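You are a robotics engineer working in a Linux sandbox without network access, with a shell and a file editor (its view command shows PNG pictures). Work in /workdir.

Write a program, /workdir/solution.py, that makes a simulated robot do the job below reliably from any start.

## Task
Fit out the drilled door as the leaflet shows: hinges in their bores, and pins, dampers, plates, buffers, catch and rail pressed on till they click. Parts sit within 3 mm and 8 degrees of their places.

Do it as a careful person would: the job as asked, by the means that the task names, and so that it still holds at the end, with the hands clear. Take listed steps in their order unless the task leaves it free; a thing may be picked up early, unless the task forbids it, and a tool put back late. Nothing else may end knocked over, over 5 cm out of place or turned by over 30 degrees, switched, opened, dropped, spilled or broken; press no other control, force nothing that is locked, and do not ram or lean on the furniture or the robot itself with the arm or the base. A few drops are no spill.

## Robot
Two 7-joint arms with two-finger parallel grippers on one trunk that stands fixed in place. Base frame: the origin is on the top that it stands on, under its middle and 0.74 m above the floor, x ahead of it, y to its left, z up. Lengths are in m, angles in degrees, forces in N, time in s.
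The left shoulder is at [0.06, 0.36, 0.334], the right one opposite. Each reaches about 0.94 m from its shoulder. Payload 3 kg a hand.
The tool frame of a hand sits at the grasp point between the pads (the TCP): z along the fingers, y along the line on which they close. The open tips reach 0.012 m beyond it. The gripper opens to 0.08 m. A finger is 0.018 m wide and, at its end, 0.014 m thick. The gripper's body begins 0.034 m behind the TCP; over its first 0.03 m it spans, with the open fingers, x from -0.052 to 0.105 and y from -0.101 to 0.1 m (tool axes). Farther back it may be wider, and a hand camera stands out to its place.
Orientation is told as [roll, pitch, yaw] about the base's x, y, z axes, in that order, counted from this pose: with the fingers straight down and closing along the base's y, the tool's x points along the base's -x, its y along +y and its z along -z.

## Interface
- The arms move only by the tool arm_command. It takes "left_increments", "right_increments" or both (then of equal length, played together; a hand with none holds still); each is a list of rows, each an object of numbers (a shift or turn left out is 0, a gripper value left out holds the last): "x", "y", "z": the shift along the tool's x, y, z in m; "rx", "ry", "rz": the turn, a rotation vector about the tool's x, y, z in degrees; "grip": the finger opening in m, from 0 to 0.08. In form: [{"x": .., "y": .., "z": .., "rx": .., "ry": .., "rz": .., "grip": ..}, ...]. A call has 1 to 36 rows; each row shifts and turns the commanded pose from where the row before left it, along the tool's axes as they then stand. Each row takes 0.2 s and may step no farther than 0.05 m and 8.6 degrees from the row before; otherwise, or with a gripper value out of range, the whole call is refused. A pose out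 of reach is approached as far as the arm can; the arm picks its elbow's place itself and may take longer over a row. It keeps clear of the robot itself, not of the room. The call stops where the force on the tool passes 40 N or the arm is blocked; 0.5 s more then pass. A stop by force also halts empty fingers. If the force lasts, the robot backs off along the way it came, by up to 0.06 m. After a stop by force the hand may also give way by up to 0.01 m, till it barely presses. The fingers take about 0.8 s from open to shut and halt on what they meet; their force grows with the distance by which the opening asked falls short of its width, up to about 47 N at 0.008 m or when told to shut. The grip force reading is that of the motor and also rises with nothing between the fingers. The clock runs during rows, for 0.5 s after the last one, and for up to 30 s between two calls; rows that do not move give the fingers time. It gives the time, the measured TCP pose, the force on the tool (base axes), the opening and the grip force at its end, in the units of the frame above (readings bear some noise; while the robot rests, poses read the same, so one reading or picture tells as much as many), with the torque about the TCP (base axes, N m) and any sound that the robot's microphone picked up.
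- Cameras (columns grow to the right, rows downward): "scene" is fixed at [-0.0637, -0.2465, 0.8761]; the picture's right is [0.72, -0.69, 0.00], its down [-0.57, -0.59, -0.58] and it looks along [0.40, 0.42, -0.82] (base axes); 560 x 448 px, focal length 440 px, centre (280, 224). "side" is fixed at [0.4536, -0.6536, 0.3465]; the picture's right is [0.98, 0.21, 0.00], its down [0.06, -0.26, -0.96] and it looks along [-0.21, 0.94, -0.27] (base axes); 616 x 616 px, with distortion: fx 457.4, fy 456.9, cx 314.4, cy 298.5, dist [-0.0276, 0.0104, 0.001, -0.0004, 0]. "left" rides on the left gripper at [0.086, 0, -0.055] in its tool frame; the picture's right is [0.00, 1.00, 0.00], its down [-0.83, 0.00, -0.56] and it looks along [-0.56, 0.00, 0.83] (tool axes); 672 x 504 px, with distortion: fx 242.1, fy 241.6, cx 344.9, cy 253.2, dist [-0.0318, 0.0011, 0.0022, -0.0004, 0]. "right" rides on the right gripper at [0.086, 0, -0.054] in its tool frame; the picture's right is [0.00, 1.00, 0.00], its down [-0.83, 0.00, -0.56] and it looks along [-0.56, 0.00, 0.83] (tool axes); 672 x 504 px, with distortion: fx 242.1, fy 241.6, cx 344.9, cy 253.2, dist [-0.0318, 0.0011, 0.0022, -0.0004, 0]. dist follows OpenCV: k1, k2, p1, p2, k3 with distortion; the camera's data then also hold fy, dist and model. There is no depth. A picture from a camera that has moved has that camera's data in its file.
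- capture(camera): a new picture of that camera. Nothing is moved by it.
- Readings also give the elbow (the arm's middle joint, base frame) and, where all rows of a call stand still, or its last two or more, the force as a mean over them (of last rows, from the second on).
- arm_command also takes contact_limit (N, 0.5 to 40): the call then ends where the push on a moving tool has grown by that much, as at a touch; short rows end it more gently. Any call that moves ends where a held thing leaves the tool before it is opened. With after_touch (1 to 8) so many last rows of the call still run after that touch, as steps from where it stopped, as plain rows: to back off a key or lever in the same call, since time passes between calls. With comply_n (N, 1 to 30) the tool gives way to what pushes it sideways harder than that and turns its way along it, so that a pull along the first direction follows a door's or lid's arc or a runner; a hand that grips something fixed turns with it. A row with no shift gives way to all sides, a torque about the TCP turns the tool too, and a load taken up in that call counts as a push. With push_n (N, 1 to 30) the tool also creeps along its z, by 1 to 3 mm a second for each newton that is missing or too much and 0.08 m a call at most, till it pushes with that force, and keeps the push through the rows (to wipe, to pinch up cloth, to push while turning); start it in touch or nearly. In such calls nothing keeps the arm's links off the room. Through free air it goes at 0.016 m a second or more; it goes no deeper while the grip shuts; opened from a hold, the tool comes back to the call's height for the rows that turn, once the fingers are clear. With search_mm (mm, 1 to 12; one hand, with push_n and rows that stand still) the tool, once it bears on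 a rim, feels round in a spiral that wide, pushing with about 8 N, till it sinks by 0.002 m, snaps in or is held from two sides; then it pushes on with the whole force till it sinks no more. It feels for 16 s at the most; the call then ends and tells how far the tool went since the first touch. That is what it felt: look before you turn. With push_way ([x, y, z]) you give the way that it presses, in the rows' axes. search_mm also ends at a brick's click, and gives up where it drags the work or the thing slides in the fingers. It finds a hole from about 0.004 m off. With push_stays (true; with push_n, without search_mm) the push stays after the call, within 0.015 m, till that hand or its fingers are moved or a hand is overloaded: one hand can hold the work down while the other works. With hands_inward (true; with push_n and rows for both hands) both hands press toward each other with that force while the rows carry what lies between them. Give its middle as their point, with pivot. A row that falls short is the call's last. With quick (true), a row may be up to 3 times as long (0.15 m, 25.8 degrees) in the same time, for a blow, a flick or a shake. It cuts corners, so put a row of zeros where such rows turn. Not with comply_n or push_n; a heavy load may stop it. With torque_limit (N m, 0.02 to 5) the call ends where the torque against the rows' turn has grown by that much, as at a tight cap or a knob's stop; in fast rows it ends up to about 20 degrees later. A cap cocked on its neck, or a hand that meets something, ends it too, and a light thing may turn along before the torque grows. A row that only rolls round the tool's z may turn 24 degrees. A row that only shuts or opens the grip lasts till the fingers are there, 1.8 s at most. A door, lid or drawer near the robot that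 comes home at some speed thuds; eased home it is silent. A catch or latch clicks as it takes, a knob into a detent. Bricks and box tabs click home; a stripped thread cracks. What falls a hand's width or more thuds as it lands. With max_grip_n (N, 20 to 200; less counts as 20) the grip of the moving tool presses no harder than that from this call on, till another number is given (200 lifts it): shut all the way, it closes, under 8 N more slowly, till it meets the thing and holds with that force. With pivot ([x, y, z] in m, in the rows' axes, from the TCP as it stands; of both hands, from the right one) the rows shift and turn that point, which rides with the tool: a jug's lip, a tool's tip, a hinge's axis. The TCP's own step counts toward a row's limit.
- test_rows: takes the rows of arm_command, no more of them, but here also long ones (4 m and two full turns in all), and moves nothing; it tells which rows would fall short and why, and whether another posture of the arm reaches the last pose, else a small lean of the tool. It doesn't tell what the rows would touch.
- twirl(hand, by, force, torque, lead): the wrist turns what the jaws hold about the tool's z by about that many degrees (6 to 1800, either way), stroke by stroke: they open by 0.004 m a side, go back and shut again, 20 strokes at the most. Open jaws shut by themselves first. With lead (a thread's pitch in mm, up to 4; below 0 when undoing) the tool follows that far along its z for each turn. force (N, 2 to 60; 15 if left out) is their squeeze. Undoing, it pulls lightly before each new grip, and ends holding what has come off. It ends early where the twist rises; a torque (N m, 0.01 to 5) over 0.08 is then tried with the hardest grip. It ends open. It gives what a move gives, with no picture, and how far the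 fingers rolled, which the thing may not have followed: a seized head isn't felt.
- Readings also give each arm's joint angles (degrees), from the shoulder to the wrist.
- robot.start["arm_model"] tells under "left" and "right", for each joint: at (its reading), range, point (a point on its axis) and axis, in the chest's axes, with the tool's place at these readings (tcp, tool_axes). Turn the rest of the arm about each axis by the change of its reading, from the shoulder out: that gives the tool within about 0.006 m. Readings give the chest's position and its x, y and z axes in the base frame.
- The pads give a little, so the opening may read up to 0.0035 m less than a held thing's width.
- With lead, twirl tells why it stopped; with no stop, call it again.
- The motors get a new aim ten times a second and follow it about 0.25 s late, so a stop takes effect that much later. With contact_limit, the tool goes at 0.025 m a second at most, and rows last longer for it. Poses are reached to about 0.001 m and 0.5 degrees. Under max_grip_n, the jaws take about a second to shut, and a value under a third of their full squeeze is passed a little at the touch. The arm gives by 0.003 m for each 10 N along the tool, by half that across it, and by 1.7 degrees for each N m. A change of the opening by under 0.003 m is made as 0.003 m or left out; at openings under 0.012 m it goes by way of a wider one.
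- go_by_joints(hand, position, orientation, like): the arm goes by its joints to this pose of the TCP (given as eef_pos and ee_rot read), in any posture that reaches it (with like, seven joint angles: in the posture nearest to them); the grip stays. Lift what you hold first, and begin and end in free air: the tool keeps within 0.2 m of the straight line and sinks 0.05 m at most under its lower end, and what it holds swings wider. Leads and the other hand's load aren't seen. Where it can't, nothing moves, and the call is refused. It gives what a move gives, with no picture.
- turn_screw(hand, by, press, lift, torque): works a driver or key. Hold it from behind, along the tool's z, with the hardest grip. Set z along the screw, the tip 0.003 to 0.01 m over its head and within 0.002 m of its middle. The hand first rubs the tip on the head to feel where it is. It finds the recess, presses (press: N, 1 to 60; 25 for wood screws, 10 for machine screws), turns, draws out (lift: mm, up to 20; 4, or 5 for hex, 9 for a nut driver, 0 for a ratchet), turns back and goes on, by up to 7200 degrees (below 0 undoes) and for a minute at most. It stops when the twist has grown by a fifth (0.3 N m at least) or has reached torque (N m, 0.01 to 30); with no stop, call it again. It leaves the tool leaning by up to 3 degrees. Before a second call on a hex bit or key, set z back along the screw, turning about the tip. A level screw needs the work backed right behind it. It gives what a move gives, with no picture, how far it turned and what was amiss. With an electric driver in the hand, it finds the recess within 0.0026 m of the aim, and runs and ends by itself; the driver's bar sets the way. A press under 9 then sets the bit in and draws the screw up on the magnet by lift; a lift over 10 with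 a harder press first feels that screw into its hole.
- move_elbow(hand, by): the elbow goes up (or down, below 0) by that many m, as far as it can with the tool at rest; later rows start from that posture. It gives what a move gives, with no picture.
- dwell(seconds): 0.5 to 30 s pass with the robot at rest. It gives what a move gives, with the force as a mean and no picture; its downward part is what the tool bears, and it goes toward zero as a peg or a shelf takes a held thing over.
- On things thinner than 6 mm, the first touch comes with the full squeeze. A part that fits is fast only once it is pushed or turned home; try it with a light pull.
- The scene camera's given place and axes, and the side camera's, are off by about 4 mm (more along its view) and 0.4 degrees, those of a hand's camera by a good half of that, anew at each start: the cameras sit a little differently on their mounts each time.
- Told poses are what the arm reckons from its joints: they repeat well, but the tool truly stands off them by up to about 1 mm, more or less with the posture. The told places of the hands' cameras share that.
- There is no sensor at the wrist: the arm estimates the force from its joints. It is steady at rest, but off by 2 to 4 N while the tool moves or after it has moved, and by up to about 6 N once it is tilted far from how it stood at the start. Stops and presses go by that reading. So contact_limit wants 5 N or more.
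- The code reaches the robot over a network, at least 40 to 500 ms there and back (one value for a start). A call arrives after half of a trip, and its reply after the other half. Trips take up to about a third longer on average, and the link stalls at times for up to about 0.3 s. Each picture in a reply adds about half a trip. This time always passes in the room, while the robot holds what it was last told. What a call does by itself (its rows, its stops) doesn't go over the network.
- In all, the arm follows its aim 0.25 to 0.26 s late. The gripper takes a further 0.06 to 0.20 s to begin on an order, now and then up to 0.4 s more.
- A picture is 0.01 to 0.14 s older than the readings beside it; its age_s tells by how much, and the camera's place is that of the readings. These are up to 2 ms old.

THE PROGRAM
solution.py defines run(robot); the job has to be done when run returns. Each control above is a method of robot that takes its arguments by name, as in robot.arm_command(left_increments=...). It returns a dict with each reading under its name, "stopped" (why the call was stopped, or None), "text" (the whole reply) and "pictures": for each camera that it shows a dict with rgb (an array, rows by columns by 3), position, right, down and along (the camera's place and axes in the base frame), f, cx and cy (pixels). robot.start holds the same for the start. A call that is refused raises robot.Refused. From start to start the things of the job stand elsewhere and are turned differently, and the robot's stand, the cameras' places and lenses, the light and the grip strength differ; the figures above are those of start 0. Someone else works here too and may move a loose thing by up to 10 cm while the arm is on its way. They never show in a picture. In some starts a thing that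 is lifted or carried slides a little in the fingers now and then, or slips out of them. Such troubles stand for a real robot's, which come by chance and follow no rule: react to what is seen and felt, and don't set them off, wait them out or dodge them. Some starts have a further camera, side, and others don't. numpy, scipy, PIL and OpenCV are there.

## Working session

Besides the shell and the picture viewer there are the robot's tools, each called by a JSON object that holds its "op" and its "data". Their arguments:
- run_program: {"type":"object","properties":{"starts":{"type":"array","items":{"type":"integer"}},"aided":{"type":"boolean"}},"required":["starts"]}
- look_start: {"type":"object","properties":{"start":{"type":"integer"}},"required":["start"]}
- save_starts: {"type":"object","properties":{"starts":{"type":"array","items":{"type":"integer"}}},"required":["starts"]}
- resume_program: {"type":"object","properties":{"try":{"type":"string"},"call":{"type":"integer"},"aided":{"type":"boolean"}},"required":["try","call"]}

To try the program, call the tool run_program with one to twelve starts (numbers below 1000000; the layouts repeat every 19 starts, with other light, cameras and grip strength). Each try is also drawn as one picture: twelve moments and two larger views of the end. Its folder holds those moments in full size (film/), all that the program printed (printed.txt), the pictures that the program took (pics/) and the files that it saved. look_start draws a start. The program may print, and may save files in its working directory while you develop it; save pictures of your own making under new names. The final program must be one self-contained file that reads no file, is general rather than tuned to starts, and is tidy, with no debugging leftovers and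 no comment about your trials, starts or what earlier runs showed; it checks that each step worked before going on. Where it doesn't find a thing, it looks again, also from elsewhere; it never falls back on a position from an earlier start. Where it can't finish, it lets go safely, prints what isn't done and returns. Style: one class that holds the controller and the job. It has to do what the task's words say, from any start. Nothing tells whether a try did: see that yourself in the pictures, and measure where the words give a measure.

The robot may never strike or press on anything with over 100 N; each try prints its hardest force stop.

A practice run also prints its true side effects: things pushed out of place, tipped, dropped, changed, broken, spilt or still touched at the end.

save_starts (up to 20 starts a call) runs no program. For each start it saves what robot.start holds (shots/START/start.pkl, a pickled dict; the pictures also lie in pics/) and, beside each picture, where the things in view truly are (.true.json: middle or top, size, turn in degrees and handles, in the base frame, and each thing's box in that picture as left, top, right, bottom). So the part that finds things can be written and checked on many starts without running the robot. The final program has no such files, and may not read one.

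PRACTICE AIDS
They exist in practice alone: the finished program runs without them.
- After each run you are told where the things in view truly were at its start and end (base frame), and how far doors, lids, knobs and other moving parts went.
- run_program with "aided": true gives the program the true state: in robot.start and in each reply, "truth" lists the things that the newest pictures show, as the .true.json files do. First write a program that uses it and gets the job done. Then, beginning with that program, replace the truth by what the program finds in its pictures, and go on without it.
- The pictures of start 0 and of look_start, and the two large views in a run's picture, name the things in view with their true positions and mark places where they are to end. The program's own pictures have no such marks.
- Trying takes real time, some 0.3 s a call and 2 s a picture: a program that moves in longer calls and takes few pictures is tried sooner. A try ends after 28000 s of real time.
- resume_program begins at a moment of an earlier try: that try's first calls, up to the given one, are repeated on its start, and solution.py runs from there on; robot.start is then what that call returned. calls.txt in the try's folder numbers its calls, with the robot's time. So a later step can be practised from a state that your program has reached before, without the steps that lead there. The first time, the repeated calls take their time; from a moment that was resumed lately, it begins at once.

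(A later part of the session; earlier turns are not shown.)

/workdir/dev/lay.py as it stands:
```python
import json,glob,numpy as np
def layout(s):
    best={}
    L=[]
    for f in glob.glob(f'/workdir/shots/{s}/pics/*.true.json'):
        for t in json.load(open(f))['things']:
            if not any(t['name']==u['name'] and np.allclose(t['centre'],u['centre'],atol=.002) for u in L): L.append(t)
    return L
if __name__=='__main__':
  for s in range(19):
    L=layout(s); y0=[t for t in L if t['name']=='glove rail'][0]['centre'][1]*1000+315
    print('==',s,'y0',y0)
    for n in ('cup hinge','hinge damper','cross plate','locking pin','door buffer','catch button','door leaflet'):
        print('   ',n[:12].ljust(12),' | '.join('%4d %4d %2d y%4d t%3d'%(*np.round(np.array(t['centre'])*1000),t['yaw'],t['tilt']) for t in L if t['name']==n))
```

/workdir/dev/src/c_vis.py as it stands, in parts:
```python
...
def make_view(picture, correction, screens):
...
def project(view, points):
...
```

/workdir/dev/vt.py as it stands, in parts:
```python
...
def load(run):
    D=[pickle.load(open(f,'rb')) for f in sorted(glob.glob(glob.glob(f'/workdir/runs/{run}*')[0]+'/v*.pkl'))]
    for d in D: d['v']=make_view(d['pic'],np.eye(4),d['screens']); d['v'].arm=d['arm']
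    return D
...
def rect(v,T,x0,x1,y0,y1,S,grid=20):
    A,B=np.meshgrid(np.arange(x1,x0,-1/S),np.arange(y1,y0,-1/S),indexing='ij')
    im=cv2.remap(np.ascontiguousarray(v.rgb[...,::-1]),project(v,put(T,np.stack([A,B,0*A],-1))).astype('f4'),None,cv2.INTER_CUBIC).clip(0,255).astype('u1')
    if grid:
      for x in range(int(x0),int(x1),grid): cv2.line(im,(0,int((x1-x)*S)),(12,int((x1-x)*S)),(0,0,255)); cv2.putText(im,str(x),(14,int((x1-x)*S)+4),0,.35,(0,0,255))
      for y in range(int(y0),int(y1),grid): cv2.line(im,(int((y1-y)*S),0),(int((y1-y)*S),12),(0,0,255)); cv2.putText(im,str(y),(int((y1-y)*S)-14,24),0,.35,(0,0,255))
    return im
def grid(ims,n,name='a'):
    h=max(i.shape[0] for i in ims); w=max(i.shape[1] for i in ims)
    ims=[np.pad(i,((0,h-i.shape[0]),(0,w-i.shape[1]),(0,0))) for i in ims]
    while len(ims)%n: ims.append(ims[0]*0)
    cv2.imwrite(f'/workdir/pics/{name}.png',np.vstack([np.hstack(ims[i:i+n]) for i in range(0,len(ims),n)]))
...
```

```bash
cd /workdir/dev; python lay.py; ls /workdir/shots/0 /workdir/shots/0/pics; cat /workdir/runs/008_start0/log.txt | head -60 | cut -c1-220
```

```text
== 0 y0 195.0
    cup hinge     205  635 16 y  27 t 92 |  325  445 44 y -90 t  0
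    hinge damper  451  583 18 y -39 t 23 |  433  322 20 y 163 t  0
    cross plate   236  440 21 y -90 t  0 |  130  549 10 y 106 t 90
    locking pin   231  -90 15 y  60 t 90 |  340  -14 15 y  76 t 90 |  287  -45 24 y -90 t  0 |  295  -93 15 y 136 t 90
    door buffer   307 -149 16 y  79 t 90 |  492  -85  7 y-121 t 90
    catch button  271 -171 20 y-100 t  0
    door leaflet  565  195 133 y -90 t  0
== 1 y0 195.0
    cup hinge     406  508 44 y 116 t  0 |  325  445 44 y -90 t  0
    hinge damper  309  544 20 y 105 t  0 |  378  643 11 y  23 t  0
    cross plate   236  440 21 y -90 t  0 |  115  614 12 y 144 t  0
    locking pin   195  -45 24 y -90 t  0 |  204  -79 15 y  32 t 90 |  262  -87 15 y  22 t 90 |  321   -9 15 y  60 t 90
    door buffer   438    3 16 y 154 t 90 |  256 -156 16 y  67 t 90
    catch button  101 -179  9 y  95 t 90
    door leaflet  579  187 133 y -92 t  0
== 2 y0 -5.0
    cup hinge     484  429 35 y 140 t  0 |  358  231 44 y  98 t  0
    hinge damper  346  449 11 y 136 t  0 |  359  365 20 y-141 t  0
    cross plate   242  279 21 y  21 t  0 |  460  281 21 y  61 t  0
    locking pin   315 -280 15 y -91 t 90 |  331 -215 15 y -92 t 90 |  206 -287 15 y 167 t 90 |  275 -292 15 y-118 t 90
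    door buffer   438  -47 16 y-105 t 90 |  421 -286 16 y 166 t 90
    catch button  332 -397 11 y  89 t  0
    door leaflet  571  -14 133 y -90 t  0
== 3 y0 -105.0
    cup hinge     305  364 35 y  69 t  0 |  325  145 44 y -90 t  0
    hinge damper  503  346 11 y -67 t  0 |  411  218 20 y  32 t  0
    cross plate   236  140 21 y -90 t  0 |  221  245 21 y-166 t  0
    locking pin   352 -313 15 y -83 t 90 |  321 -378 15 y-115 t 90 |  207 -381 15 y 157 t 90 |  333 -345 24 y -90 t  0
    door buffer   487 -368  7 y-150 t 90 |  289 -518 10 y  19 t180
    catch button  367 -494 11 y   9 t  0
    door leaflet  581  -99 133 y -91 t  0
== 4 y0 45.0
    cup hinge     430  299 44 y -81 t  0 |  325  295 44 y -90 t  0
    hinge damper  440  404 20 y -15 t  0 |  362  480 11 y-127 t  0
    cross plate   250  319 21 y -18 t  0 |  319  426 21 y 159 t  0
    locking pin   136 -248  6 y  93 t 90 |  241 -195 24 y -90 t  0 |  258 -229 15 y-118 t 90 |  320 -242 15 y  14 t 90
    door buffer   383 -299 16 y-136 t 90 |  273 -319 16 y -29 t 90
    catch button  218 -314 20 y 174 t  0
    door leaflet  583   71 133 y -91 t  0
== 5 y0 195.0
    cup hinge     211  521 44 y -74 t  0 |  327  482 44 y  89 t  0
    hinge damper  574  454 11 y -99 t  0 |  274  641 11 y 169 t  0
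    cross plate   236  440 21 y -90 t  0 |  447  569 21 y -76 t  0
    locking pin   342  -74 15 y 124 t 90 |  326  -20 15 y  26 t 90 |  184  -72 15 y  98 t 90 |  141 -101  6 y-141 t 90
    door buffer   385 -173 16 y 165 t 90 |  437 -148 16 y  84 t 90
    catch button  326 -200 11 y 151 t  0
    door leaflet  576  205 133 y -92 t  0
== 6 y0 95.0
    cup hinge     405  538 16 y -14 t 92 |  325  345 44 y -90 t  0
    hinge damper  513  381 11 y 145 t  0 |  270  403 20 y 114 t  0
    cross plate   236  340 21 y -90 t  0 |  226  488 17 y -75 t 19
    locking pin   328 -173 15 y  74 t 90 |  176 -188 15 y-169 t 90 |  287 -145 24 y -90 t  0 |  238 -186 15 y  52 t 90
    door buffer   525 -140  7 y 159 t 90 |  431   30 16 y  43 t 90
    catch button  188 -253 20 y 134 t  0
    door leaflet  587  126 133 y -90 t  0
== 7 y0 45.0
    cup hinge     404  327 44 y  18 t  0 |  325  295 44 y -90 t  0
    hinge damper  243  498 11 y-132 t  0 |  462  422 20 y -67 t  0
    cross plate   236  290 21 y -90 t  0 |  278  361 21 y -23 t  0
    locking pin   195 -195 24 y -90 t  0 |  223 -236 15 y  18 t 90 |  258 -243 15 y  80 t 90 |  352 -169 15 y  -7 t 90
    door buffer   350 -313 16 y  38 t 90 |  487 -211  7 y-129 t 90
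    catch button  398 -312 20 y-179 t  0
    door leaflet  576   57 133 y -89 t  0
== 8 y0 95.0
    cup hinge     383  437 44 y  33 t  0 |  325  345 44 y -90 t  0
    hinge damper  434  265 20 y -25 t  0 |  258  534 11 y  84 t  0
    cross plate   236  340 21 y -90 t  0 |  210  454 21 y-123 t  0
    locking pin   164 -190 15 y 173 t 90 |  234 -181 15 y  34 t 90 |  325 -117 15 y-174 t 90
    door buffer   432   -7 16 y -20 t 90 |  275 -277 16 y-159 t 90
    catch button  351 -307 11 y  56 t  0
    door leaflet  587   91 133 y -90 t  0
== 9 y0 195.0
    cup hinge     198  598 38 y 166 t 19 |  340  444 44 y -86 t  0
    hinge damper  454  473 20 y 126 t  0 |  434  527 20 y -47 t  0
    cross plate   236  440 21 y -90 t  0 |  353  669 12 y  48 t  0
    locking pin   235  -88 15 y 143 t 90 |  241  -45 24 y -90 t  0 |  338   -4 15 y  50 t 90 |  345  -79 15 y  99 t 90
    door buffer   290 -234  7 y 167 t 90 |  142 -133  7 y 113 t 90
    catch button  420 -165 20 y 161 t  0
    door leaflet  565  195 133 y -90 t  0
== 10 y0 95.0
    cup hinge     375  514 35 y  60 t  0 |  325  345 44 y -90 t  0
    hinge damper  200  422 20 y  31 t  0 |  101  506 11 y 104 t  0
    cross plate   236  340 21 y -90 t  0 |  400  365 21 y-127 t  0
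    locking pin   177 -173 15 y  -9 t 90 |  351 -118 15 y -67 t 90 |  208 -174 15 y -51 t 90 |  324 -168 15 y  -9 t 90
    door buffer   453 -170 16 y-166 t 90 |  504 -207  7 y 158 t 90
    catch button  439  -93 20 y 108 t  0
    door leaflet  572  110 133 y -92 t  0
== 11 y0 195.0
    cup hinge     390  564 44 y -12 t  0 |  325  445 44 y -90 t  0
    hinge damper  325  598 11 y 173 t 90 |  127  534 11 y-100 t 90
    cross plate   222  482 21 y 107 t  0 |  229  573 21 y  50 t  0
    locking pin   195  -45 24 y -90 t  0 |  164  -88 15 y  64 t 90 |  287  -45 24 y -90 t  0 |  271  -88 15 y  65 t 90
    door buffer   271 -165 16 y 172 t 90 |  449  -75 16 y  85 t 90
    catch button  156 -178 20 y -30 t  0
    door leaflet  565  195 133 y -90 t  0
== 12 y0 95.0
    cup hinge     322  498 38 y 146 t 19 |  322  373 44 y  -5 t  0
    hinge damper  495  428 11 y  93 t 90 |  487  513 11 y  -8 t  0
    cross plate   236  340 21 y -90 t  0 |  409  365 21 y  23 t  0
    locking pin   235 -190 15 y 120 t 90 |  159 -173 15 y  21 t 90 |  309 -179 15 y  25 t 90 |  201 -175 15 y  36 t 90
    door buffer   158 -269 16 y  58 t 90 |  481 -221 10 y  34 t180
    catch button  478 -176 11 y -46 t  0
    door leaflet  576   93 133 y -89 t  0
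== 13 y0 195.0
    cup hinge     188  564 44 y-162 t  0 |  325  445 44 y -90 t  0
    hinge damper  366  508 20 y -76 t  0 |  473  504 17 y-104 t 24
    cross plate   236  440 21 y -90 t  0 |  485  618 12 y 167 t  0
    locking pin   348  -18 15 y -82 t 90 |   63   68  6 y -69 t 90 |  287  -45 24 y -90 t  0 |  349  -78 15 y 154 t 90
    door buffer   441  114 16 y 131 t 90 |  405  -84 16 y  82 t 90
    catch button  148 -143 11 y  52 t  0
    door leaflet  565  195 133 y -90 t  0
== 14 y0 95.0
    cup hinge     298  512 16 y  60 t 92 |  340  350 44 y-116 t  0
    hinge damper  287  423 20 y  66 t  0 |  274  487 16 y-157 t 20
    cross plate   236  340 21 y -90 t  0 |  461  378 21 y -87 t  0
    locking pin   273 -174 15 y  -9 t 90 |  302 -174 15 y 150 t 90 |  240 -184 15 y 126 t 90 |  330 -170 15 y  93 t 90
    door buffer   443 -118 16 y-154 t 90 |  343 -262 16 y-171 t 90
    catch button  200 -281 20 y  34 t  0
    door leaflet  573   72 133 y -88 t  0
== 15 y0 95.0
    cup hinge     385  535 35 y -35 t  0 |  325  345 44 y -90 t  0
    hinge damper  149  449 18 y -48 t 31 |  505  361 11 y 107 t  0
    cross plate   222  383 21 y 121 t  0 |  245  476 21 y-137 t  0
    locking pin   224 -172 15 y 127 t 90 |  292 -174 15 y 170 t 90 |  287 -145 24 y -90 t  0 |  343 -190 15 y 101 t 90
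    door buffer   508 -152  7 y  42 t 90 |  425  -42 16 y 124 t 90
    catch button  261 -278 20 y -55 t  0
    door leaflet  583   97 133 y -90 t  0
== 16 y0 95.0
    cup hinge     528  485 16 y -74 t 92 |  325  345 44 y -90 t  0
    hinge damper  402  337 20 y-108 t  0 |  203  464 20 y -97 t  0
    cross plate   236  340 21 y -90 t  0 |  264  449 21 y 127 t  0
    locking pin   195 -145 24 y -90 t  0 |  332 -118 15 y   6 t 90 |  287 -145 24 y -90 t  0 |  196 -184 15 y  36 t 90
    door buffer   210 -311  7 y -51 t 90 |  338 -280 16 y 127 t 90
    catch button  127 -249 11 y  18 t  0
    door leaflet  577  106 133 y -92 t  0
== 17 y0 95.0
    cup hinge     520  372 35 y-180 t  0 |  347  378 44 y  91 t  0
    hinge damper  298  519 11 y-164 t  0 |  219  501 11 y-151 t 90
    cross plate   236  340 21 y -90 t  0 |  147  486 10 y  32 t 90
    locking pin   345 -109 15 y 117 t 90 |  206 -178 15 y  38 t 90 |  242 -180 15 y 105 t 90 |  131 -189  6 y  32 t 90
    door buffer   346 -314  7 y 165 t 90 |  297 -318  7 y  31 t 90
    catch button  231 -291 11 y-132 t  0
    door leaflet  565   95 133 y -90 t  0
== 18 y0 95.0
    cup hinge     511  430 35 y  27 t  0 |  336  374 44 y  82 t  0
    hinge damper  311  487 16 y-170 t 24 |  349  537 11 y  80 t  0
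    cross plate   236  340 21 y -90 t  0 |  209  432 21 y -52 t  0
    locking pin   187 -175 15 y-164 t 90 |  226 -182 15 y 164 t 90 |  259 -191 15 y-140 t 90 |  336 -170 15 y 118 t 90
    door buffer   281 -286 16 y -31 t 90 |  329 -296  7 y -86 t 90
    catch button  429 -239 20 y -27 t  0
    door leaflet  577  104 133 y -89 t  0
/workdir/shots/0:
pics
start.pkl

/workdir/shots/0/pics:
000_left.json
000_left.png
000_left.true.json
000_right.json
000_right.png
000_right.true.json
000_scene.json
000_scene.png
000_scene.true.json
000_side.json
000_side.png
000_side.true.json
#1 t1 w1 L [  0.    0.  -55.9] x3   -> [410.2 520.7 350.4] [0. 0. 0.] F [-1.   0.9  1.4] gap 80.1 q [-26, -30, 2, 145, 1, 64, -26] 
#2 t3 w2 R [  0.    0.  -87.1] x5   -> [642.5  33.3 350.4] [0. 0. 0.] F [-1.   1.1  0.3] gap 80.1 q [30, 28, 6, 76, -3, 76, 36] 
#3 t5 w4 L J err [-0.4  0.3 -0.4] dq 1 -> [329.6 640.3 379.6] [ 0.  0. 45.] F [-2.5 -0.8 -0.5] gap 80.1 q [-44, -30, -1, 141, -1, 69, 0] 
#4 t8 w6 R J err [ 0.1  0.  -0.1] dq 1 -> [ 330.1 -640.   379.9] [ -0.1   0.2 -45.2] F [-0.2  1.5  0.6] gap 80.1 q [-45, -30, -1, 141, -1, 69, 0] 
#5 t12 w9 L J err [ 0.3  0.9 -0.2] dq 1 -> [449.3  -8.7 251.4] [11.  33.   2.6] F [0.  1.  2.2] gap 80.1 q [17, 24, 25, 99, 4, 91, 41] 
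#7 t16 w13 L J err [-0.2 -0.6 -0.3] dq 0 -> [309.8 134.4 129.7] [  0.    0.  -90.2] F [0.6 2.  2.3] gap 80.1 q [-11, -18, 63, 166, 36, 28, -73] 
#9 t20 w17 L J err [-0.3 -0.2 -0.3] dq 2 -> [309.7 134.8 129.7] [ 0.2 -0.1  0.3] F [-0.7 -0.2  1.2] gap 80.1 q [-16, -22, 69, 165, 43, 30, 13] 
no cal 90 0
#11 t22 w20 L J err [0.  0.  0.2] dq 2 -> [310.  135.  120.2] [ 0.1 25.2  0.2] F [-2.4  0.9 -0.2] gap 80.1 q [-56, -3, 93, 153, 23, 50, 18] 
no cal 0 -20
#13 t25 w23 L J err [0.1 0.  0.2] dq 11 -> [418.9 439.4 221.1] [ -4.8  38.3 -29.4] F [0.9 0.7 1.5] gap 80.1 q [-70, -1, 66, 136, -16, 80, -25] 
#15 t28 w27 L J err [ 0.1  0.3 -0. ] dq 3 -> [348.1 604.1 176.9] [-13.2  39.5  16. ] F [-0.4 -0.2  0.9] gap 80.1 q [-66, 11, 27, 130, -6, 82, -14] 
#17 t33 w31 L J err [ 0.1  0.1 -0.5] dq 0 -> [545.7 644.3 186.4] [  -8.7   -7.3 -109.2] F [-1.2  0.5  0.3] gap 80.1 q [-49, 20, 21, 114, -10, 59, -133] 
#19 t36 w35 L J err [-0.1 -0.4  0.4] dq 3 -> [259.1 663.2 200.2] [ -4.3 -18.1 -50.1] F [-1.4  2.9  1.9] gap 80.1 q [-62, -13, -1, 154, 19, 52, -126] 
#21 t39 w39 L J err [ 0.1 -0.6 -0.4] dq 1 -> [332.5 210.  239.1] [ -15.3   17.  -119.8] F [ 1.8  0.3 -0.5] gap 80.1 q [6, -28, 31, 157, -2, 64, -84] 
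#23 t43 w43 L J err [ 0.3 -0.4  0.1] dq 0 -> [259.9 128.2 162.3] [  8.2  40.8 -50.6] F [1.4 1.  0.7] gap 80.1 q [5, 2, 48, 144, -8, 75, 5] 
#25 t47 w48 L J err [-0.4 -0.3  0.2] dq 0 -> [181.8 665.4 107.3] [ 7.9 28.8 71.5] F [ 0.1  0.2 -0.5] gap 80.1 q [-34, 6, -31, 149, -2, 55, 5] 
#26 t48 w49 L J err [-0.  -0.1 -0.2] dq 1 -> [182.2 665.6  76.9] [ 8.  28.8 71.3] F [-1.8  1.4  2.4] gap 80.1 q [-44, 11, -20, 148, -2, 50, 5] 
#28 t51 w52 L J err [-0.2 -0.3  0.1] dq 1 -> [258.1 689.3  61.9] [ 15.9   4.7 126.6] F [-1.1  0.   1.9] gap 80.1 q [-41, 14, -16, 147, 4, 36, 65] 
#30 t53 w54 L J err [-0.3 -0.1  0.2] dq 1 -> [158.2 701.1  71.6] [  18.     2.5 -176. ] F [0.4 2.  2.3] gap 80.1 q [-44, 11, -30, 152, 23, 37, 89] 
#32 t56 w58 L J err [ 0.6 -0.5  0.7] dq 3 -> [364.4 486.1 102.7] [12.  21.3 68.4] F [-0.4  2.4  0.7] gap 80.1 q [-22, 3, -3, 153, 8, 48, 35] 
#34 t61 w62 L J err [ 0.2  0.  -0.1] dq 4 -> [397.1 483.5  97.3] [-19.3 -15.3 -47.7] F [-0.9 -0.3  3.2] gap 80.1 q [-19, 5, -7, 152, 31, 42, -103] 
#36 t64 w66 L J err [0.2 0.2 0.4] dq 4 -> [372.1 405.3 101.8] [  -9.   -22.7 -138.8] F [-0.7  1.7  0.2] gap 80.1 q [41, 3, -50, 155, 8, 48, -157] 
#38 t66 w68 L J err [-0.3  0.1 -0.3] dq 3 -> [442.3 536.2 111. ] [  -5.7  -13.2 -124. ] F [-1.   1.2  1.6] gap 80.1 q [28, 15, -51, 142, 20, 45, -165] 
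#40 t68 w71 L J err [-0.3  0.4  0.1] dq 2 -> [413.6 565.8 102.8] [ -6.4 -11.6 -72.7] F [-0.4  0.3  0.9] gap 80.1 q [23, 13, -53, 147, 33, 39, -132] 
#42 t72 w75 L J err [-0.1 -0.2 -0.2] dq 2 -> [485.2 536.7  82.1] [-1.3 -0.2 24.3] F [-1.6 -0.1  2.4] gap 80.1 q [15, 18, -34, 144, 29, 24, -20] 
#44 t75 w78 L J err [-0.4 -0.1 -0.7] dq 2 -> [281.1 531.1  64.8] [ 12.6  21.3 106.9] F [-0.1  1.9 -0.7] gap 80.1 q [14, 8, -53, 161, 33, 40, 34] 
#46 t77 w81 L J err [0.2 0.1 0.2] dq 2 -> [241.7 537.9  65.8] [-6.4 35.9 55.4] F [-1.2  1.4  0.6] gap 80.1 q [2, 13, -49, 157, 25, 54, -13] 
#48 t80 w84 L J err [-0.4 -0.1  0.4] dq 1 -> [241.7 537.9 136.2] [-6.1 35.8 55.9] F [-0.1  0.7  0.2] gap 80.1 q [-6, -9, -46, 159, 4, 62, 5] 
#49 t84 w88 L J err [-0.4 -0.2 -0.1] dq 1 -> [338.7   4.9 304. ] [  0.1   0.  -61.9] F [-1.1  0.5  0.7] gap 80.1 q [-18, -36, 64, 137, 36, 65, -38] 
#50 t87 w90 L J err [ 0.1 -0.1  0.4] dq 0 -> [279.8 398.8 110. ] [ 1.4 -1.1 43.8] F [ 0.8 -0.8 -1.1] gap 80.1 q [-86, 15, 91, 161, 137, -26, -91] 
#51 t89 w92 L J err [ 0.2 -0.2  0.1] dq 2 -> [279.9 398.7  79.7] [ 1.4 -1.1 43.9] F [ 1.2  0.6 -0.3] gap 80.1 q [-62, 14, 69, 162, 129, -20, -80] 
#53 t91 w94 L J err [ 0.1 -0.5 -0.2] dq 1 -> [280.3 398.5 109.6] [ 1.4 -1.1 43.8] F [-1.9  0.   0.9] gap 80.1 q [-85, 15, 90, 161, 138, -25, -92] 
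#54 t94 w97 L J err [ 0.2  0.3 -0.1] dq 3 -> [449.  403.6 145.5] [0.2 0.  9.5] F [-0.3  0.4  1.2] gap 80.1 q [-83, -26, 84, 155, 46, 37, -29] 
#55 t96 w98 L J err [-0.2 -0.3  0.1] dq 1 -> [479.7 302.7 114.7] [-13.8  -4.3   4.5] F [-1.6  2.2  1.6] gap 80.1 q [-37, 6, 45, 154, 31, 16, -18] 
#57 t98 w100 L J err [-0.5  0.1  0. ] dq 1 -> [452.6 393.3  84.6] [-13.   -1.5  -1.1] F [-0.4  0.2  1.6] gap 80.1 q [-44, 9, 37, 156, 24, 19, -31] 
#59 t100 w103 L J err [ 0.2 -0.1  0.4] dq 1 -> [453.9 426.7 179.7] [ -0.1   0.1 -40.8] F [-0.1 -0.2  0.8] gap 80.1 q [-51, -13, 43, 155, 15, 35, -61] 
#60 t103 w105 L J err [0.4 0.1 0.2] dq 6 -> [421.  265.5 110.4] [  -5.9  -10.9 -159.3] F [-1.3  1.2  1.8] gap 80.1 q [-31, 4, 45, 153, -2, 37, -144] 
#62 t107 w110 L J err [-0.1  0.1  0.6] dq 10 -> [139.3 626.4  83.6] [-11.1  22.8  29.1] F [-1.4  0.2  0.6] gap 80.1 q [-65, 1, -6, 161, -9, 43, -32] 
#63 t108 w111 L J err [ 0.1 -0.1  0.1] dq 1 -> [139.5 626.2  53.1] [-11.2  22.8  28.9] F [-1.   0.3  1.8] gap 80.1 q [-65, 8, -6, 160, -9, 37, -31] 
#65 t111 w113 L J err [ 0.1 -0.2 -0.1] dq 4 -> [174.8 603.2  76.9] [ 8.1 33.7 94.4] F [-2.7  2.1 -0.6] gap 80.1 q [-70, 6, 2, 156, 8, 52, 17] 
#67 t117 w118 L J err [ 0.2  0.1 -0.1] dq 1 -> [132.8 594.9  71.6] [  16.5  -20.2 -132.7] F [-1.   0.1  1.4] gap 80.1 q [7, -35, -99, 163, -45, 51, -174] 
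#69 t122 w124 L J err [0.4 0.3 0.4] dq 2 -> [330.4 640.3 380.4] [ 0.  0. 45.] F [-1.4  1.8  0.7] gap 80.1 q [-44, -30, -2, 141, -1, 69, 0] 
#70 t125 w126 R J err [-0.1  0.4 -0.3] dq 0 -> [295.9  -3.6 294.6] [ 10.3  14.7 -21.8] F [-0.1  0.  -0.2] gap 80.1 q [29, -22, 22, 147, 32, 52, 53] 
#72 t132 w132 R J err [ 0.   0.3 -0.3] dq 1 -> [310.  255.3 129.7] [ -0.3   0.1 -90. ] F [0.2 0.3 0.8] gap 80.1 q [31, 44, 43, 99, -36, 52, -181] 
#74 t140 w139 R J err [-0.1  0.5  0.1] dq 1 -> [309.9 255.5 130.1] [-0.3 -0.1  0. ] F [-0.5  0.6  0.9] gap 80.1 q [74, 34, -7, 100, 5, 46, 65] 
#76 t143 w142 R J err [-0.1 -0.2 -0.3] dq 3 -> [309.9 254.8 129.7] [ 0.2  0.1 90.1] F [-1.3  1.2 -0.3] gap 80.1 q [60, 35, 9, 101, -7, 46, -18] 
#78 t146 w146 R J err [-0.3 -0.4 -0.4] dq 1 -> [309.7 254.6 119.6] [ 0.  24.9 -0.2] F [-0.8  0.2 -0.8] gap 80.1 q [55, 42, 10, 89, 18, 62, 53] 
no cal 0 -20
#80 t149 w149 R J err [-0.1  0.3  0.3] dq 2 -> [229.   19.2 201.1] [-17.5  24.7  57.6] F [-0.4  2.7  0.2] gap 80.1 q [57, 4, 14, 132, -13, 72, 17] 
#82 t154 w154 R J err [-0.  -0.4  0. ] dq 3 -> [ 502.  -202.   156.4] [ 18.1 -24.3  81.3] F [-1.2  0.9  0.2] gap 80.1 q [23, 9, -11, 135, 39, 53, -102] 
#84 t156 w157 R J err [-0.1  0.1  0.4] dq 2 -> [308.2 -66.4 199.3] [  4.6 -17.6 151.6] F [-1.4  0.5 -0.5] gap 80.1 q [47, -10, -3, 151, 19, 51, -122] 
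#86 t159 w160 R J err [ 0.2 -0.4 -0.3] dq 1 -> [ 426.4 -320.2  210.1] [ 0.4 -9.4 85.2] F [0.4 1.1 0.1] gap 80.1 q [9, -20, -5, 160, 12, 39, -91] 
#88 t162 w164 R J err [-0.8  0.3 -0.1] dq 0 -> [421.4  82.1 238.7] [  13.    -1.2 -135.4] F [-0.9  0.9 -0.4] gap 80.1 q [28, 13, 28, 117, -22, 57, -157] 
#90 t165 w167 R J err [ 0.8 -0.3 -0.1] dq 1 -> [187.  111.7 161.9] [   7.8  -18.5 -114.6] F [-2.2  1.6  0.6] gap 80.1 q [34, 20, 43, 123, -19, 64, -157] 
#92 t168 w170 R J err [-0.1 -0.1  0.3] dq 0 -> [227.8 -46.6  88.7] [   5.7  -19.1 -156.9] F [-1.6  1.7 -1.8] gap 80.1 q [14, 9, 44, 151, 0, 41, -145] 
#94 t171 w173 R J err [ 0.  -0.1  0.2] dq 2 -> [291.5 -56.5  70.1] [ 11.4  -2.6 108.3] F [-1.6  1.8  0.4] gap 80.1 q [24, 11, 26, 153, 8, 26, -66] 
#96 t174 w176 R J err [0.3 0.4 0.4] dq 3 -> [224.9 -29.6  98.8] [11.1 18.  51.8] F [-0.4  0.7 -0.7] gap 80.1 q [48, 6, 11, 150, 18, 42, -6] 
#98 t176 w178 R J err [ 0.1  0.6 -0.2] dq 1 -> [302.8  29.4  83.6] [11.5 15.9 66.7] F [-1.8  1.3 -0.5] gap 80.1 q [39, 20, 16, 132, 4, 46, -13] 
#100 t179 w181 R J err [0.  0.1 0.2] dq 0 -> [387.   30.9  98.9] [  8.8 -14.2 101.2] F [-2.7  0.2 -1.2] gap 80.1 q [10, 22, 36, 136, 9, 26, -67] 
```

View /workdir/start0/pics/000_scene.png

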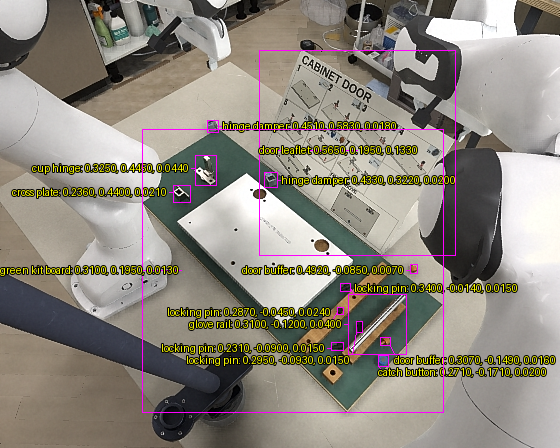

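View /workdir/start0/pics/000_side.png

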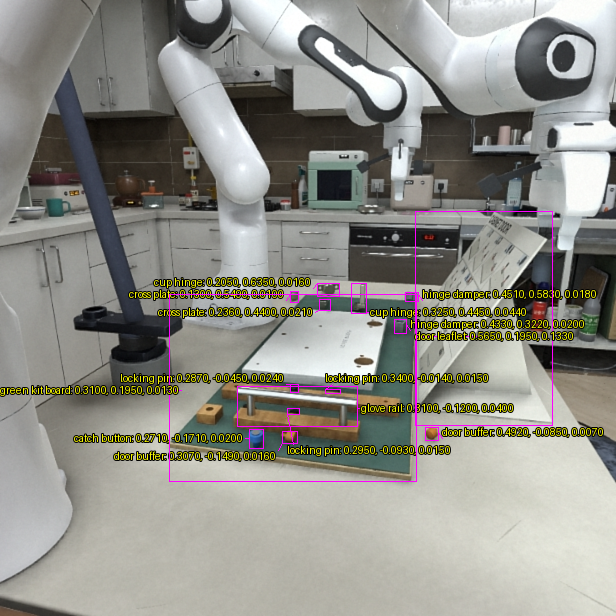

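```bash
cd /workdir; ls -lt pics | head -40; cat dev/leafrect.py; ls runs/*/
```

```text
total 11608
-rw-r--r-- 1 agent agent 2131565 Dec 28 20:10 a.png
-rw-r--r-- 1 agent agent 2345862 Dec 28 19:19 leaf.png
-rw-r--r-- 1 agent agent 3768023 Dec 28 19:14 m1.png
-rw-r--r-- 1 agent agent 3635428 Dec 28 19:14 m0.png
import pickle, numpy as np, cv2
def proj(p, P):
    d = P - np.array(p['position']); z = d @ np.array(p['along'])
    x = d @ np.array(p['right']) / z; y = d @ np.array(p['down']) / z
    k1,k2,p1,p2,k3 = p.get('dist', np.zeros(5)); r2 = x*x+y*y; g = 1+k1*r2+k2*r2*r2+k3*r2**3
    xd = x*g+2*p1*x*y+p2*(r2+2*x*x); yd = y*g+p1*(r2+2*y*y)+2*p2*x*y
    return p['f']*xd+p['cx'], p.get('fy',p['f'])*yd+p['cy']
if __name__=='__main__':
    ims=[]
    for i in range(8):
        p=pickle.load(open(f'runs/003_start0/leaf{i}.pkl','rb'))['pic']
        ims.append(p['rgb'][::-1,::-1,::-1][80:])
    cv2.imwrite('pics/leaf.png',np.vstack([np.hstack(ims[2::-1]),np.hstack(ims[3:6])]))
runs/002_start0/:
calls.txt
door.pkl
film
film.png
hinge.pkl
leaf0.pkl
leaf1.pkl
leaf2.pkl
leaf3.pkl
leaf4.pkl
leaf5.pkl
pics
printed.txt
rack.pkl
solution.py

runs/003_start0/:
calls.txt
door.pkl
film
film.png
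hinge.pkl
leaf0.pkl
leaf1.pkl
leaf2.pkl
leaf3.pkl
leaf4.pkl
leaf5.pkl
leaf6.pkl
leaf7.pkl
pics
printed.txt
rack.pkl
side.pkl
solution.py

runs/004_start0/:
calls.txt
film
film.png
g0.pkl
g1.pkl
g1h.pkl
g2.pkl
g3.pkl
g4.pkl
g4h.pkl
pics
printed.txt
solution.py

runs/005_start2/:
buf0.pkl
buf1.pkl
cal0.pkl
cal1.pkl
cal2.pkl
cal3.pkl
cal4.pkl
cal5.pkl
cal6.pkl
cal7.pkl
cal8.pkl
calls.txt
catch0.pkl
catch1.pkl
catch2.pkl
catch3.pkl
damp0.pkl
damp1.pkl
damp2.pkl
damp3.pkl
damp4.pkl
film
film.png
hinge0.pkl
hinge1.pkl
hinge2.pkl
hinge3.pkl
hinge4.pkl
pics
pin0.pkl
pin1.pkl
plate0.pkl
plate1.pkl
plate2.pkl
plate3.pkl
plate4.pkl
printed.txt
solution.py

runs/006_start4/:
calls.txt
d0.pkl
d1.pkl
d2.pkl
d3.pkl
d4.pkl
film
film.png
h0.pkl
h1.pkl
h2.pkl
h3.pkl
pics
printed.txt
solution.py

runs/007_start4/:
c0.pkl
calls.txt
d0.pkl
d1.pkl
d2.pkl
d3.pkl
d4.pkl
film
film.png
h1.pkl
h3.pkl
h4.pkl
h5.pkl
p0.pkl
p1.pkl
p2.pkl
p3.pkl
p4.pkl
p5.pkl
p6.pkl
p7.pkl
p8.pkl
pics
printed.txt
solution.py

runs/008_start0/:
calls.txt
film
film.png
log.txt
pics
printed.txt
solution.py
v001.pkl
v002.pkl
v003.pkl
v004.pkl
v005.pkl
v006.pkl
v007.pkl
v008.pkl
v009.pkl
v010.pkl
v011.pkl
v012.pkl
v013.pkl
v014.pkl
v015.pkl
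v016.pkl
v017.pkl
v018.pkl
v019.pkl
v020.pkl
v021.pkl
v022.pkl
v023.pkl
v024.pkl
v025.pkl
v026.pkl
v027.pkl
v028.pkl
v029.pkl
v030.pkl
v031.pkl
v032.pkl
v033.pkl
v034.pkl
v035.pkl
v036.pkl
v037.pkl
v038.pkl
v039.pkl
v040.pkl
v041.pkl
v042.pkl
v043.pkl
v044.pkl
v045.pkl
v046.pkl
v047.pkl
v048.pkl
v049.pkl
v050.pkl
v051.pkl
v052.pkl
v053.pkl
v054.pkl
v055.pkl
v056.pkl
v057.pkl
v058.pkl
v059.pkl
v060.pkl
```

```bash
cd /workdir/dev; cat > lf.py <<'E'
from vt import *
from lay import layout
lf=[t for t in layout(0) if t['name']=='door leaflet'][0]
T=at(465,195)@SHEET
V=[make_view(pickle.load(open(f'/workdir/runs/003_start0/leaf{i}.pkl','rb'))['pic'],np.eye(4),np.zeros((0,4,4))) for i in range(8)]
ims=[]
for i,(y0,y1) in zip((2,1,0),((60,205),(-70,70),(-205,-60))):
    for j in (i,i+3):
        pass
best=[]
for (x0,x1,y0,y1) in [(189,276,100,201),(189,276,0,100),(189,276,-100,0),(189,276,-201,-100),(102,189,100,201),(102,189,0,100),(102,189,-100,0),(102,189,-201,-100),(15,102,-201,-0)]:
    c=put(T,np.array([[x0,y0,0],[x1,y1,0],[x0,y1,0],[x1,y0,0.]]))
    def sc(v):
        p=project(v,c); return (((p>0)&(p<[672,420])).all())*cv2.contourArea(cv2.convexHull(p.astype('f4')))
    v=max(V,key=sc); ims.append(rect(v,T,x0,x1,y0,min(y1,y0+101) if y1-y0<150 else y0+151,4,0)[:, -404:])
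grid(ims,3)
E
python lf.py
```

```text
(no output)
```

View /workdir/pics/a.png

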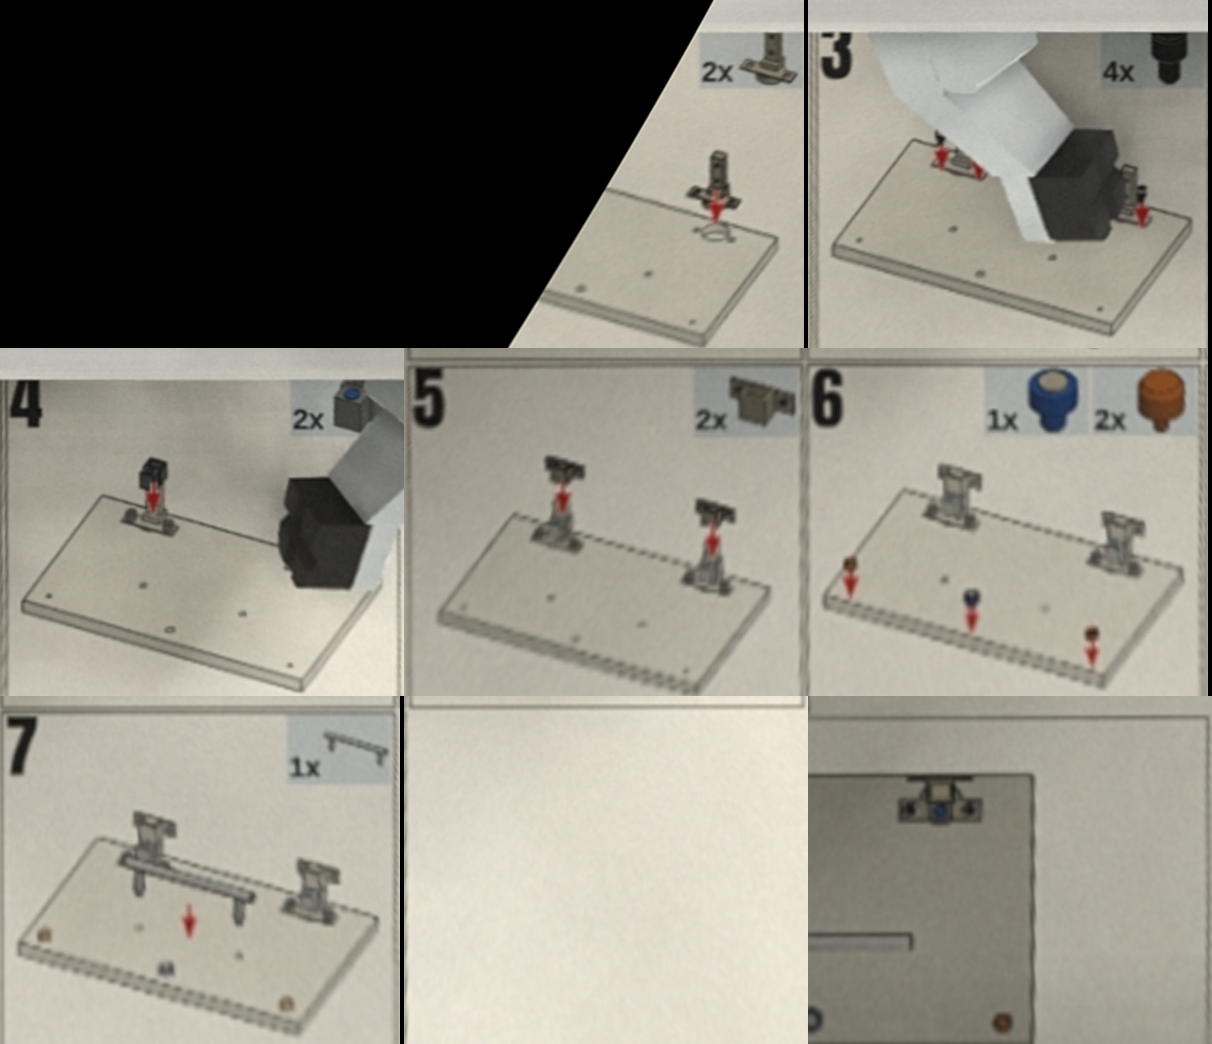

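```bash
cd /workdir/runs; cut -c1-330 007_start4/printed.txt | head -90; cat 007_start4/calls.txt | head -5; grep -n "" 006_start4/printed.txt | cut -c1-300 | tail -30
```

```text
move right [ 0.5 -0.3  0.3] err [-1.  -0.1  0.3] [0. 0. 0.] None [0.0, -1.1, -0.9] [-3.8, -19.8, 15.6, 137.7, 6.0, 61.5, 8.0] t 1.4 wall 1.1
move left [0.6 0.2 0.3] err [-0.3  0.1 -0.6] [ 0.  -0.1  0. ] None [-0.9, -0.4, 1.3] [13.1, 4.7, 4.4, 111.6, -0.5, 63.7, 17.7] t 2.4 wall 1.9
grip l [439.6 300.9  69.1] [-0.2, -0.1, 9.0] F [-0.6, -1.4, 0.3] gap 15.9 41.9 q [  7   9   2 158   0  12  18] t 12.5 []
go [386.5 150.   72. ] l [387.6 150.   75.6] [0.0, -0.2, -0.3] F [-1.3, -0.2, 0.6] gap 15.9 42.2 q [ 18   9  13 158  -8  14  38] t 19.0 ["stopped in row 1 (left hand): the force on the tool changed by as much as was asked; the commanded pose now lies on the row's line, as far along as the tool got"]
   TRUTH h1 [([0.377, 0.15, 0.05], -90.0, 0)]
grip l [387.4 150.1  75.5] [0.0, -0.1, -0.3] F [-1.5, -0.1, 0.4] gap 40.0 0.1 q [ 18   9  13 158  -8  14  38] t 21.0 []
   TRUTH h3 [([0.378, 0.15, 0.05], -90.0, 2)]
   TRUTH h4 [([0.325, 0.295, 0.044], -90.0, 0)]
go [ 241.  -196.8   37.8] r [ 306.2 -280.1  220.3] [3.0, -8.8, 52.7] F [-1.7, 0.5, 0.5] gap 25.5 0.1 q [-43 -93  64 174  73  98 -89] t 31.6 ['right hand out of reach, approached as far as the arm can: row 1 (row 1: joint 4 at its end (1 is at the shoulder); short by 0.035 m and 6.0 degrees)']
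grip r [ 306.2 -280.1  220.3] [3.0, -8.8, 52.7] F [-1.8, 0.6, 0.5] gap 0.0 32.8 q [-43 -93  64 174  73  98 -89] t 33.0 []
   TRUTH p0 [([0.32, -0.241, 0.015], 101.0, 90)]
go [ 306.2 -280.1  320.3] r [ 306.  -280.9  320.3] [2.9, -8.9, 52.7] F [-2.2, 0.8, -0.1] gap 0.0 33.0 q [-44 -85  42 164  52  99 -85] t 35.0 []
   TRUTH p1 [([0.32, -0.241, 0.015], 101.0, 90)]
go [371.5 124.2  57.3] r [372.4 124.9  57.7] [0.1, -15.4, 90.3] F [-0.9, 0.1, -0.1] gap 0.0 32.2 q [ 23  35  29 127 -28  11 -18] t 41.2 []
   TRUTH p2 [([0.241, -0.195, 0.024], -90.0, 0)]
go [371.5 124.2  47.3] r [371.1 123.4  46.5] [-0.2, -14.8, 89.9] F [-1.4, 1.0, 1.2] gap 0.0 33.0 q [ 25  36  26 127 -29  10 -16] t 43.2 []
   TRUTH p3 [([0.241, -0.195, 0.024], -90.0, 0)]
grip r [371.1 123.7  46.9] [-0.2, -14.8, 89.9] F [-1.2, 1.0, 1.1] gap 21.8 0.0 q [ 25  36  26 127 -29  10 -16] t 45.0 []
   TRUTH p4 [([0.241, -0.195, 0.024], -90.0, 0)]
   TRUTH p5 [([0.241, -0.195, 0.024], -90.0, 0)]
grip r [370.8 123.7  72.2] [-0.3, -14.8, 89.9] F [-0.8, 0.3, 0.4] gap 0.0 32.6 q [ 22  33  30 128 -27  13 -18] t 48.3 []
go [371.5 127.4  63.1] r [372.1 127.8  63.3] [0.2, -12.2, 89.9] F [0.0, 1.0, -0.4] gap 0.0 32.6 q [ 24  34  29 126 -27  16 -17] t 49.3 []
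go [371.5 127.4  46.1] r [371.9 127.1  45.7] [-0.2, -11.9, 89.9] F [-1.5, -0.7, -0.6] gap 0.0 32.4 q [ 27  36  26 125 -29  14 -15] t 50.9 []
   TRUTH p6 [([0.241, -0.195, 0.024], -90.0, 0)]
push 10 r [371.8 128.5  43. ] [-0.3, -11.9, 89.9] F [-0.8, -3.7, 9.7] gap 0.0 32.8 q [ 27  36  25 125 -29  14 -15] t 53.4 []
   TRUTH p7 [([0.241, -0.195, 0.024], -90.0, 0)]
push 18 r [371.8 128.8  42.6] [-0.4, -11.8, 89.8] F [-2.2, -5.9, 16.1] gap 0.0 32.1 q [ 27  36  25 125 -29  14 -15] t 56.0 []
   TRUTH p7 [([0.241, -0.195, 0.024], -90.0, 0)]
push 28 r [372.1 129.2  41.8] [-0.4, -11.7, 89.9] F [-5.2, -11.3, 26.1] gap 0.0 32.3 q [ 28  37  25 124 -29  14 -15] t 58.5 []
   TRUTH p7 [([0.241, -0.195, 0.024], -90.0, 0)]
go [372.1 129.2 101.8] r [371.5 130.2  91.9] [-0.2, -12.0, 89.9] F [-0.1, -1.2, -1.5] gap 0.0 32.7 q [ 22  30  32 127 -25  19 -18] t 60.3 []
   TRUTH p8 [([0.241, -0.195, 0.024], -90.0, 0)]
   TRUTH h5 [([0.379, 0.15, 0.05], -90.0, 3)]
grip l [441.9 410.5  28.8] [-0.1, 0.0, 75.1] F [-1.6, -1.2, 2.5] gap 21.8 42.3 q [-10  18   2 156  -4   6  71] t 69.8 []
go [386.5 150.  108. ] l [386.7 150.1 107.7] [-0.1, -0.1, -0.2] F [-0.8, -0.6, 1.7] gap 21.8 41.7 q [ 13   2  20 158  -2  20  34] t 75.2 []
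   TRUTH d0 [([0.38, 0.15, 0.099], -90.0, 0)]
go [386.5 150.   52. ] l [387.7 149.5 103.4] [0.1, -0.2, -0.1] F [-0.7, -2.0, 3.3] gap 21.8 42.4 q [ 13   3  19 158  -4  19  35] t 77.2 ["stopped in row 1 (left hand): the force on the tool changed by as much as was asked; the commanded pose now lies on the row's line, as far along as the tool got"]
   TRUTH d1 [([0.381, 0.149, 0.095], -90.0, 0)]
search l [384.3 149.9 103.7] [0.0, -0.3, -0.1] F [2.4, -3.5, 8.2] gap 21.8 42.0 q [ 13   2  19 159  -3  19  35] t 95.2 ['the left tool went since the first touch: [-0.004, -0.0001, 0.0005]']
   TRUTH d2 [([0.378, 0.149, 0.095], -90.0, 1)]
push 10 l [384.6 150.  103.6] [0.1, -0.4, -0.1] F [2.6, -3.2, 10.2] gap 21.8 42.0 q [ 13   2  19 159  -3  19  35] t 97.8 []
   TRUTH d3 [([0.378, 0.15, 0.095], -90.0, 1)]
push 18 l [386.3 149.8 103.2] [0.1, -1.0, 0.2] F [3.1, -0.8, 19.3] gap 21.8 41.5 q [ 13   3  19 159  -5  18  37] t 100.3 []
   TRUTH d3 [([0.38, 0.149, 0.094], -90.0, 1)]
push 28 l [387.5 149.7 102.5] [0.0, -1.3, 0.1] F [1.1, -1.1, 29.0] gap 21.8 41.9 q [ 13   3  19 159  -5  17  37] t 102.9 []
   TRUTH d3 [([0.381, 0.149, 0.094], -90.0, 2)]
grip l [387.5 149.6 102.5] [-0.1, -1.3, 0.1] F [-0.1, -1.3, 0.1] gap 39.6 0.1 q [ 13   3  19 159  -5  17  37] t 105.6 []
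go [387.5 149.6 182.5] l [383.5 150.3 170.5] [0.3, -0.2, 0.2] F [-1.2, -0.6, -0.6] gap 39.6 0.1 q [ 15 -11  20 158   6  32  29] t 106.8 []
   TRUTH d4 [([0.362, 0.48, 0.011], -127.0, 0)]
grip l [320.4 430.3  29.7] [0.4, -0.3, 68.5] F [-1.0, -0.4, 0.6] gap 21.5 42.5 q [-101  -40  115  165   96   35   -9] t 113.3 []
   TRUTH c0 [([0.319, 0.425, 0.021], 158.0, 1)]
1 1.4 s arm_command
2 2.4 s arm_command
3 5.0 s arm_command
4 7.6 s arm_command
5 9.9 s arm_command
1:move right [ 0.5 -0.3  0.3] err [-1.  -0.1  0.4] [0. 0. 0.] None [0.2, -1.2, -1.0] [-3.8, -19.8, 15.6, 137.8, 6.0, 61.5, 8.0] t 1.3 wall 0.8
2:move left [0.6 0.2 0.3] err [-0.4  0.1 -0.3] [ 0.  -0.1  0. ] None [-0.9, -0.5, 1.2] [13.1, 4.7, 4.4, 111.6, -0.4, 63.7, 17.6] t 2.4 wall 1.5
3:<class 'list'>
4:go [439.  300.4  69. ] l [439.3 301.3  69. ] [0.0, -0.3, 8.9] F [-2.1, -0.9, 1.0] gap 40.0 0.0 q [  7   9   1 158  -1  12  19] t 10.5 []
5:grip l [439.2 301.4  68.9] [-0.5, -0.1, 8.9] F [-2.2, -1.7, 1.3] gap 15.9 42.2 q [  6   9   2 158   0  12  17] t 12.0 []
6:go [386.5 150.   93. ] l [386.9 150.3  92.7] [-0.2, -0.2, -0.1] F [-0.8, -1.2, 0.6] gap 15.9 42.3 q [ 16   5  16 158  -4  17  36] t 16.4 []
7:   TRUTH h0 [([0.377, 0.15, 0.068], -90.0, 0)]
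8:go [386.5 150.   72. ] l [387.  150.1  75.1] [-0.2, -0.2, -0.1] F [-3.3, -0.6, 5.5] gap 15.9 41.9 q [ 17   9  14 158  -8  14  38] t 18.9 ["stopped in row 1 (left hand): the force on the tool changed by as much as was asked; the commanded pose now lies on the row's line, as far along as the tool go
9:   TRUTH h1 [([0.378, 0.15, 0.05], -90.0, 0)]
10:search l [383.9 152.9  75. ] [-0.1, -1.0, -1.4] F [-1.7, -14.1, 7.1] gap 15.9 41.8 q [ 18   8  13 159 -10  13  39] t 36.7 ['the left tool went since the first touch: [-0.0035, 0.003, -0.0001]']
11:   TRUTH h2 [([0.374, 0.153, 0.05], -91.0, 1)]
12:grip l [383.9 152.9  74.9] [0.0, -1.0, -1.4] F [1.6, -1.1, -0.9] gap 40.0 0.1 q [ 18   8  12 159 -10  13  39] t 39.6 []
13:   TRUTH h3 [([0.375, 0.153, 0.05], -91.0, 3)]
14:go [441.7 410.3  28. ] l [441.7 410.5  27.8] [-0.2, 0.0, 74.9] F [-1.9, -0.6, -0.3] gap 40.0 0.1 q [ -8  18   0 156   0   5  67] t 45.6 []
15:grip l [441.4 410.5  27.9] [-0.2, 0.0, 74.9] F [-1.9, -0.5, -0.3] gap 21.8 42.1 q [ -8  18   0 156   0   5  67] t 47.1 []
16:go [386.5 150.  108. ] l [385.7 150.4 108.6] [0.0, 0.1, 0.0] F [-0.8, 0.1, 1.1] gap 21.8 42.6 q [ 17   2  16 158  -1  20  34] t 52.5 []
17:   TRUTH d0 [([0.379, 0.15, 0.1], -90.0, 0)]
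18:go [386.5 150.   55. ] l [386.5 150.4 102.5] [0.1, 0.1, 0.1] F [-0.9, -1.0, 0.5] gap 21.8 42.1 q [ 17   3  15 158  -2  19  34] t 54.5 ["stopped in row 1 (left hand): the force on the tool changed by as much as was asked; the commanded pose now lies on the row's line, as far along as the tool got"
19:   TRUTH d1 [([0.38, 0.15, 0.095], -90.0, 0)]
20:search l [385.7 153.   56.3] [0.8, 3.0, -0.3] F [-0.3, -1.1, 4.6] gap 21.8 42.4 q [ 16  13  14 156  -8  15  37] t 61.8 ['the left tool went since the first touch: [-0.0018, 0.0026, -0.0459]', 'stopped in row 5 (left hand): it sank and bears again, or is held from two sides; the commanded pose is 
21:   TRUTH d2 [([0.379, 0.153, 0.049], -90.0, 4)]
22:push l [387.1 152.7  55.6] [0.7, 3.2, -0.3] F [-4.3, 2.1, 29.5] gap 21.8 41.5 q [ 16  13  14 155  -8  15  37] t 65.2 []
23:   TRUTH d3 [([0.38, 0.152, 0.049], -90.0, 5)]
24:grip l [386.2 152.7  54.7] [0.4, 3.3, -0.3] F [-1.8, -0.6, 0.3] gap 39.6 0.1 q [ 16  13  14 155  -7  15  36] t 67.7 ['heard: snap']
25:   TRUTH d4 [([0.379, 0.152, 0.048], -90.0, 6)]
```

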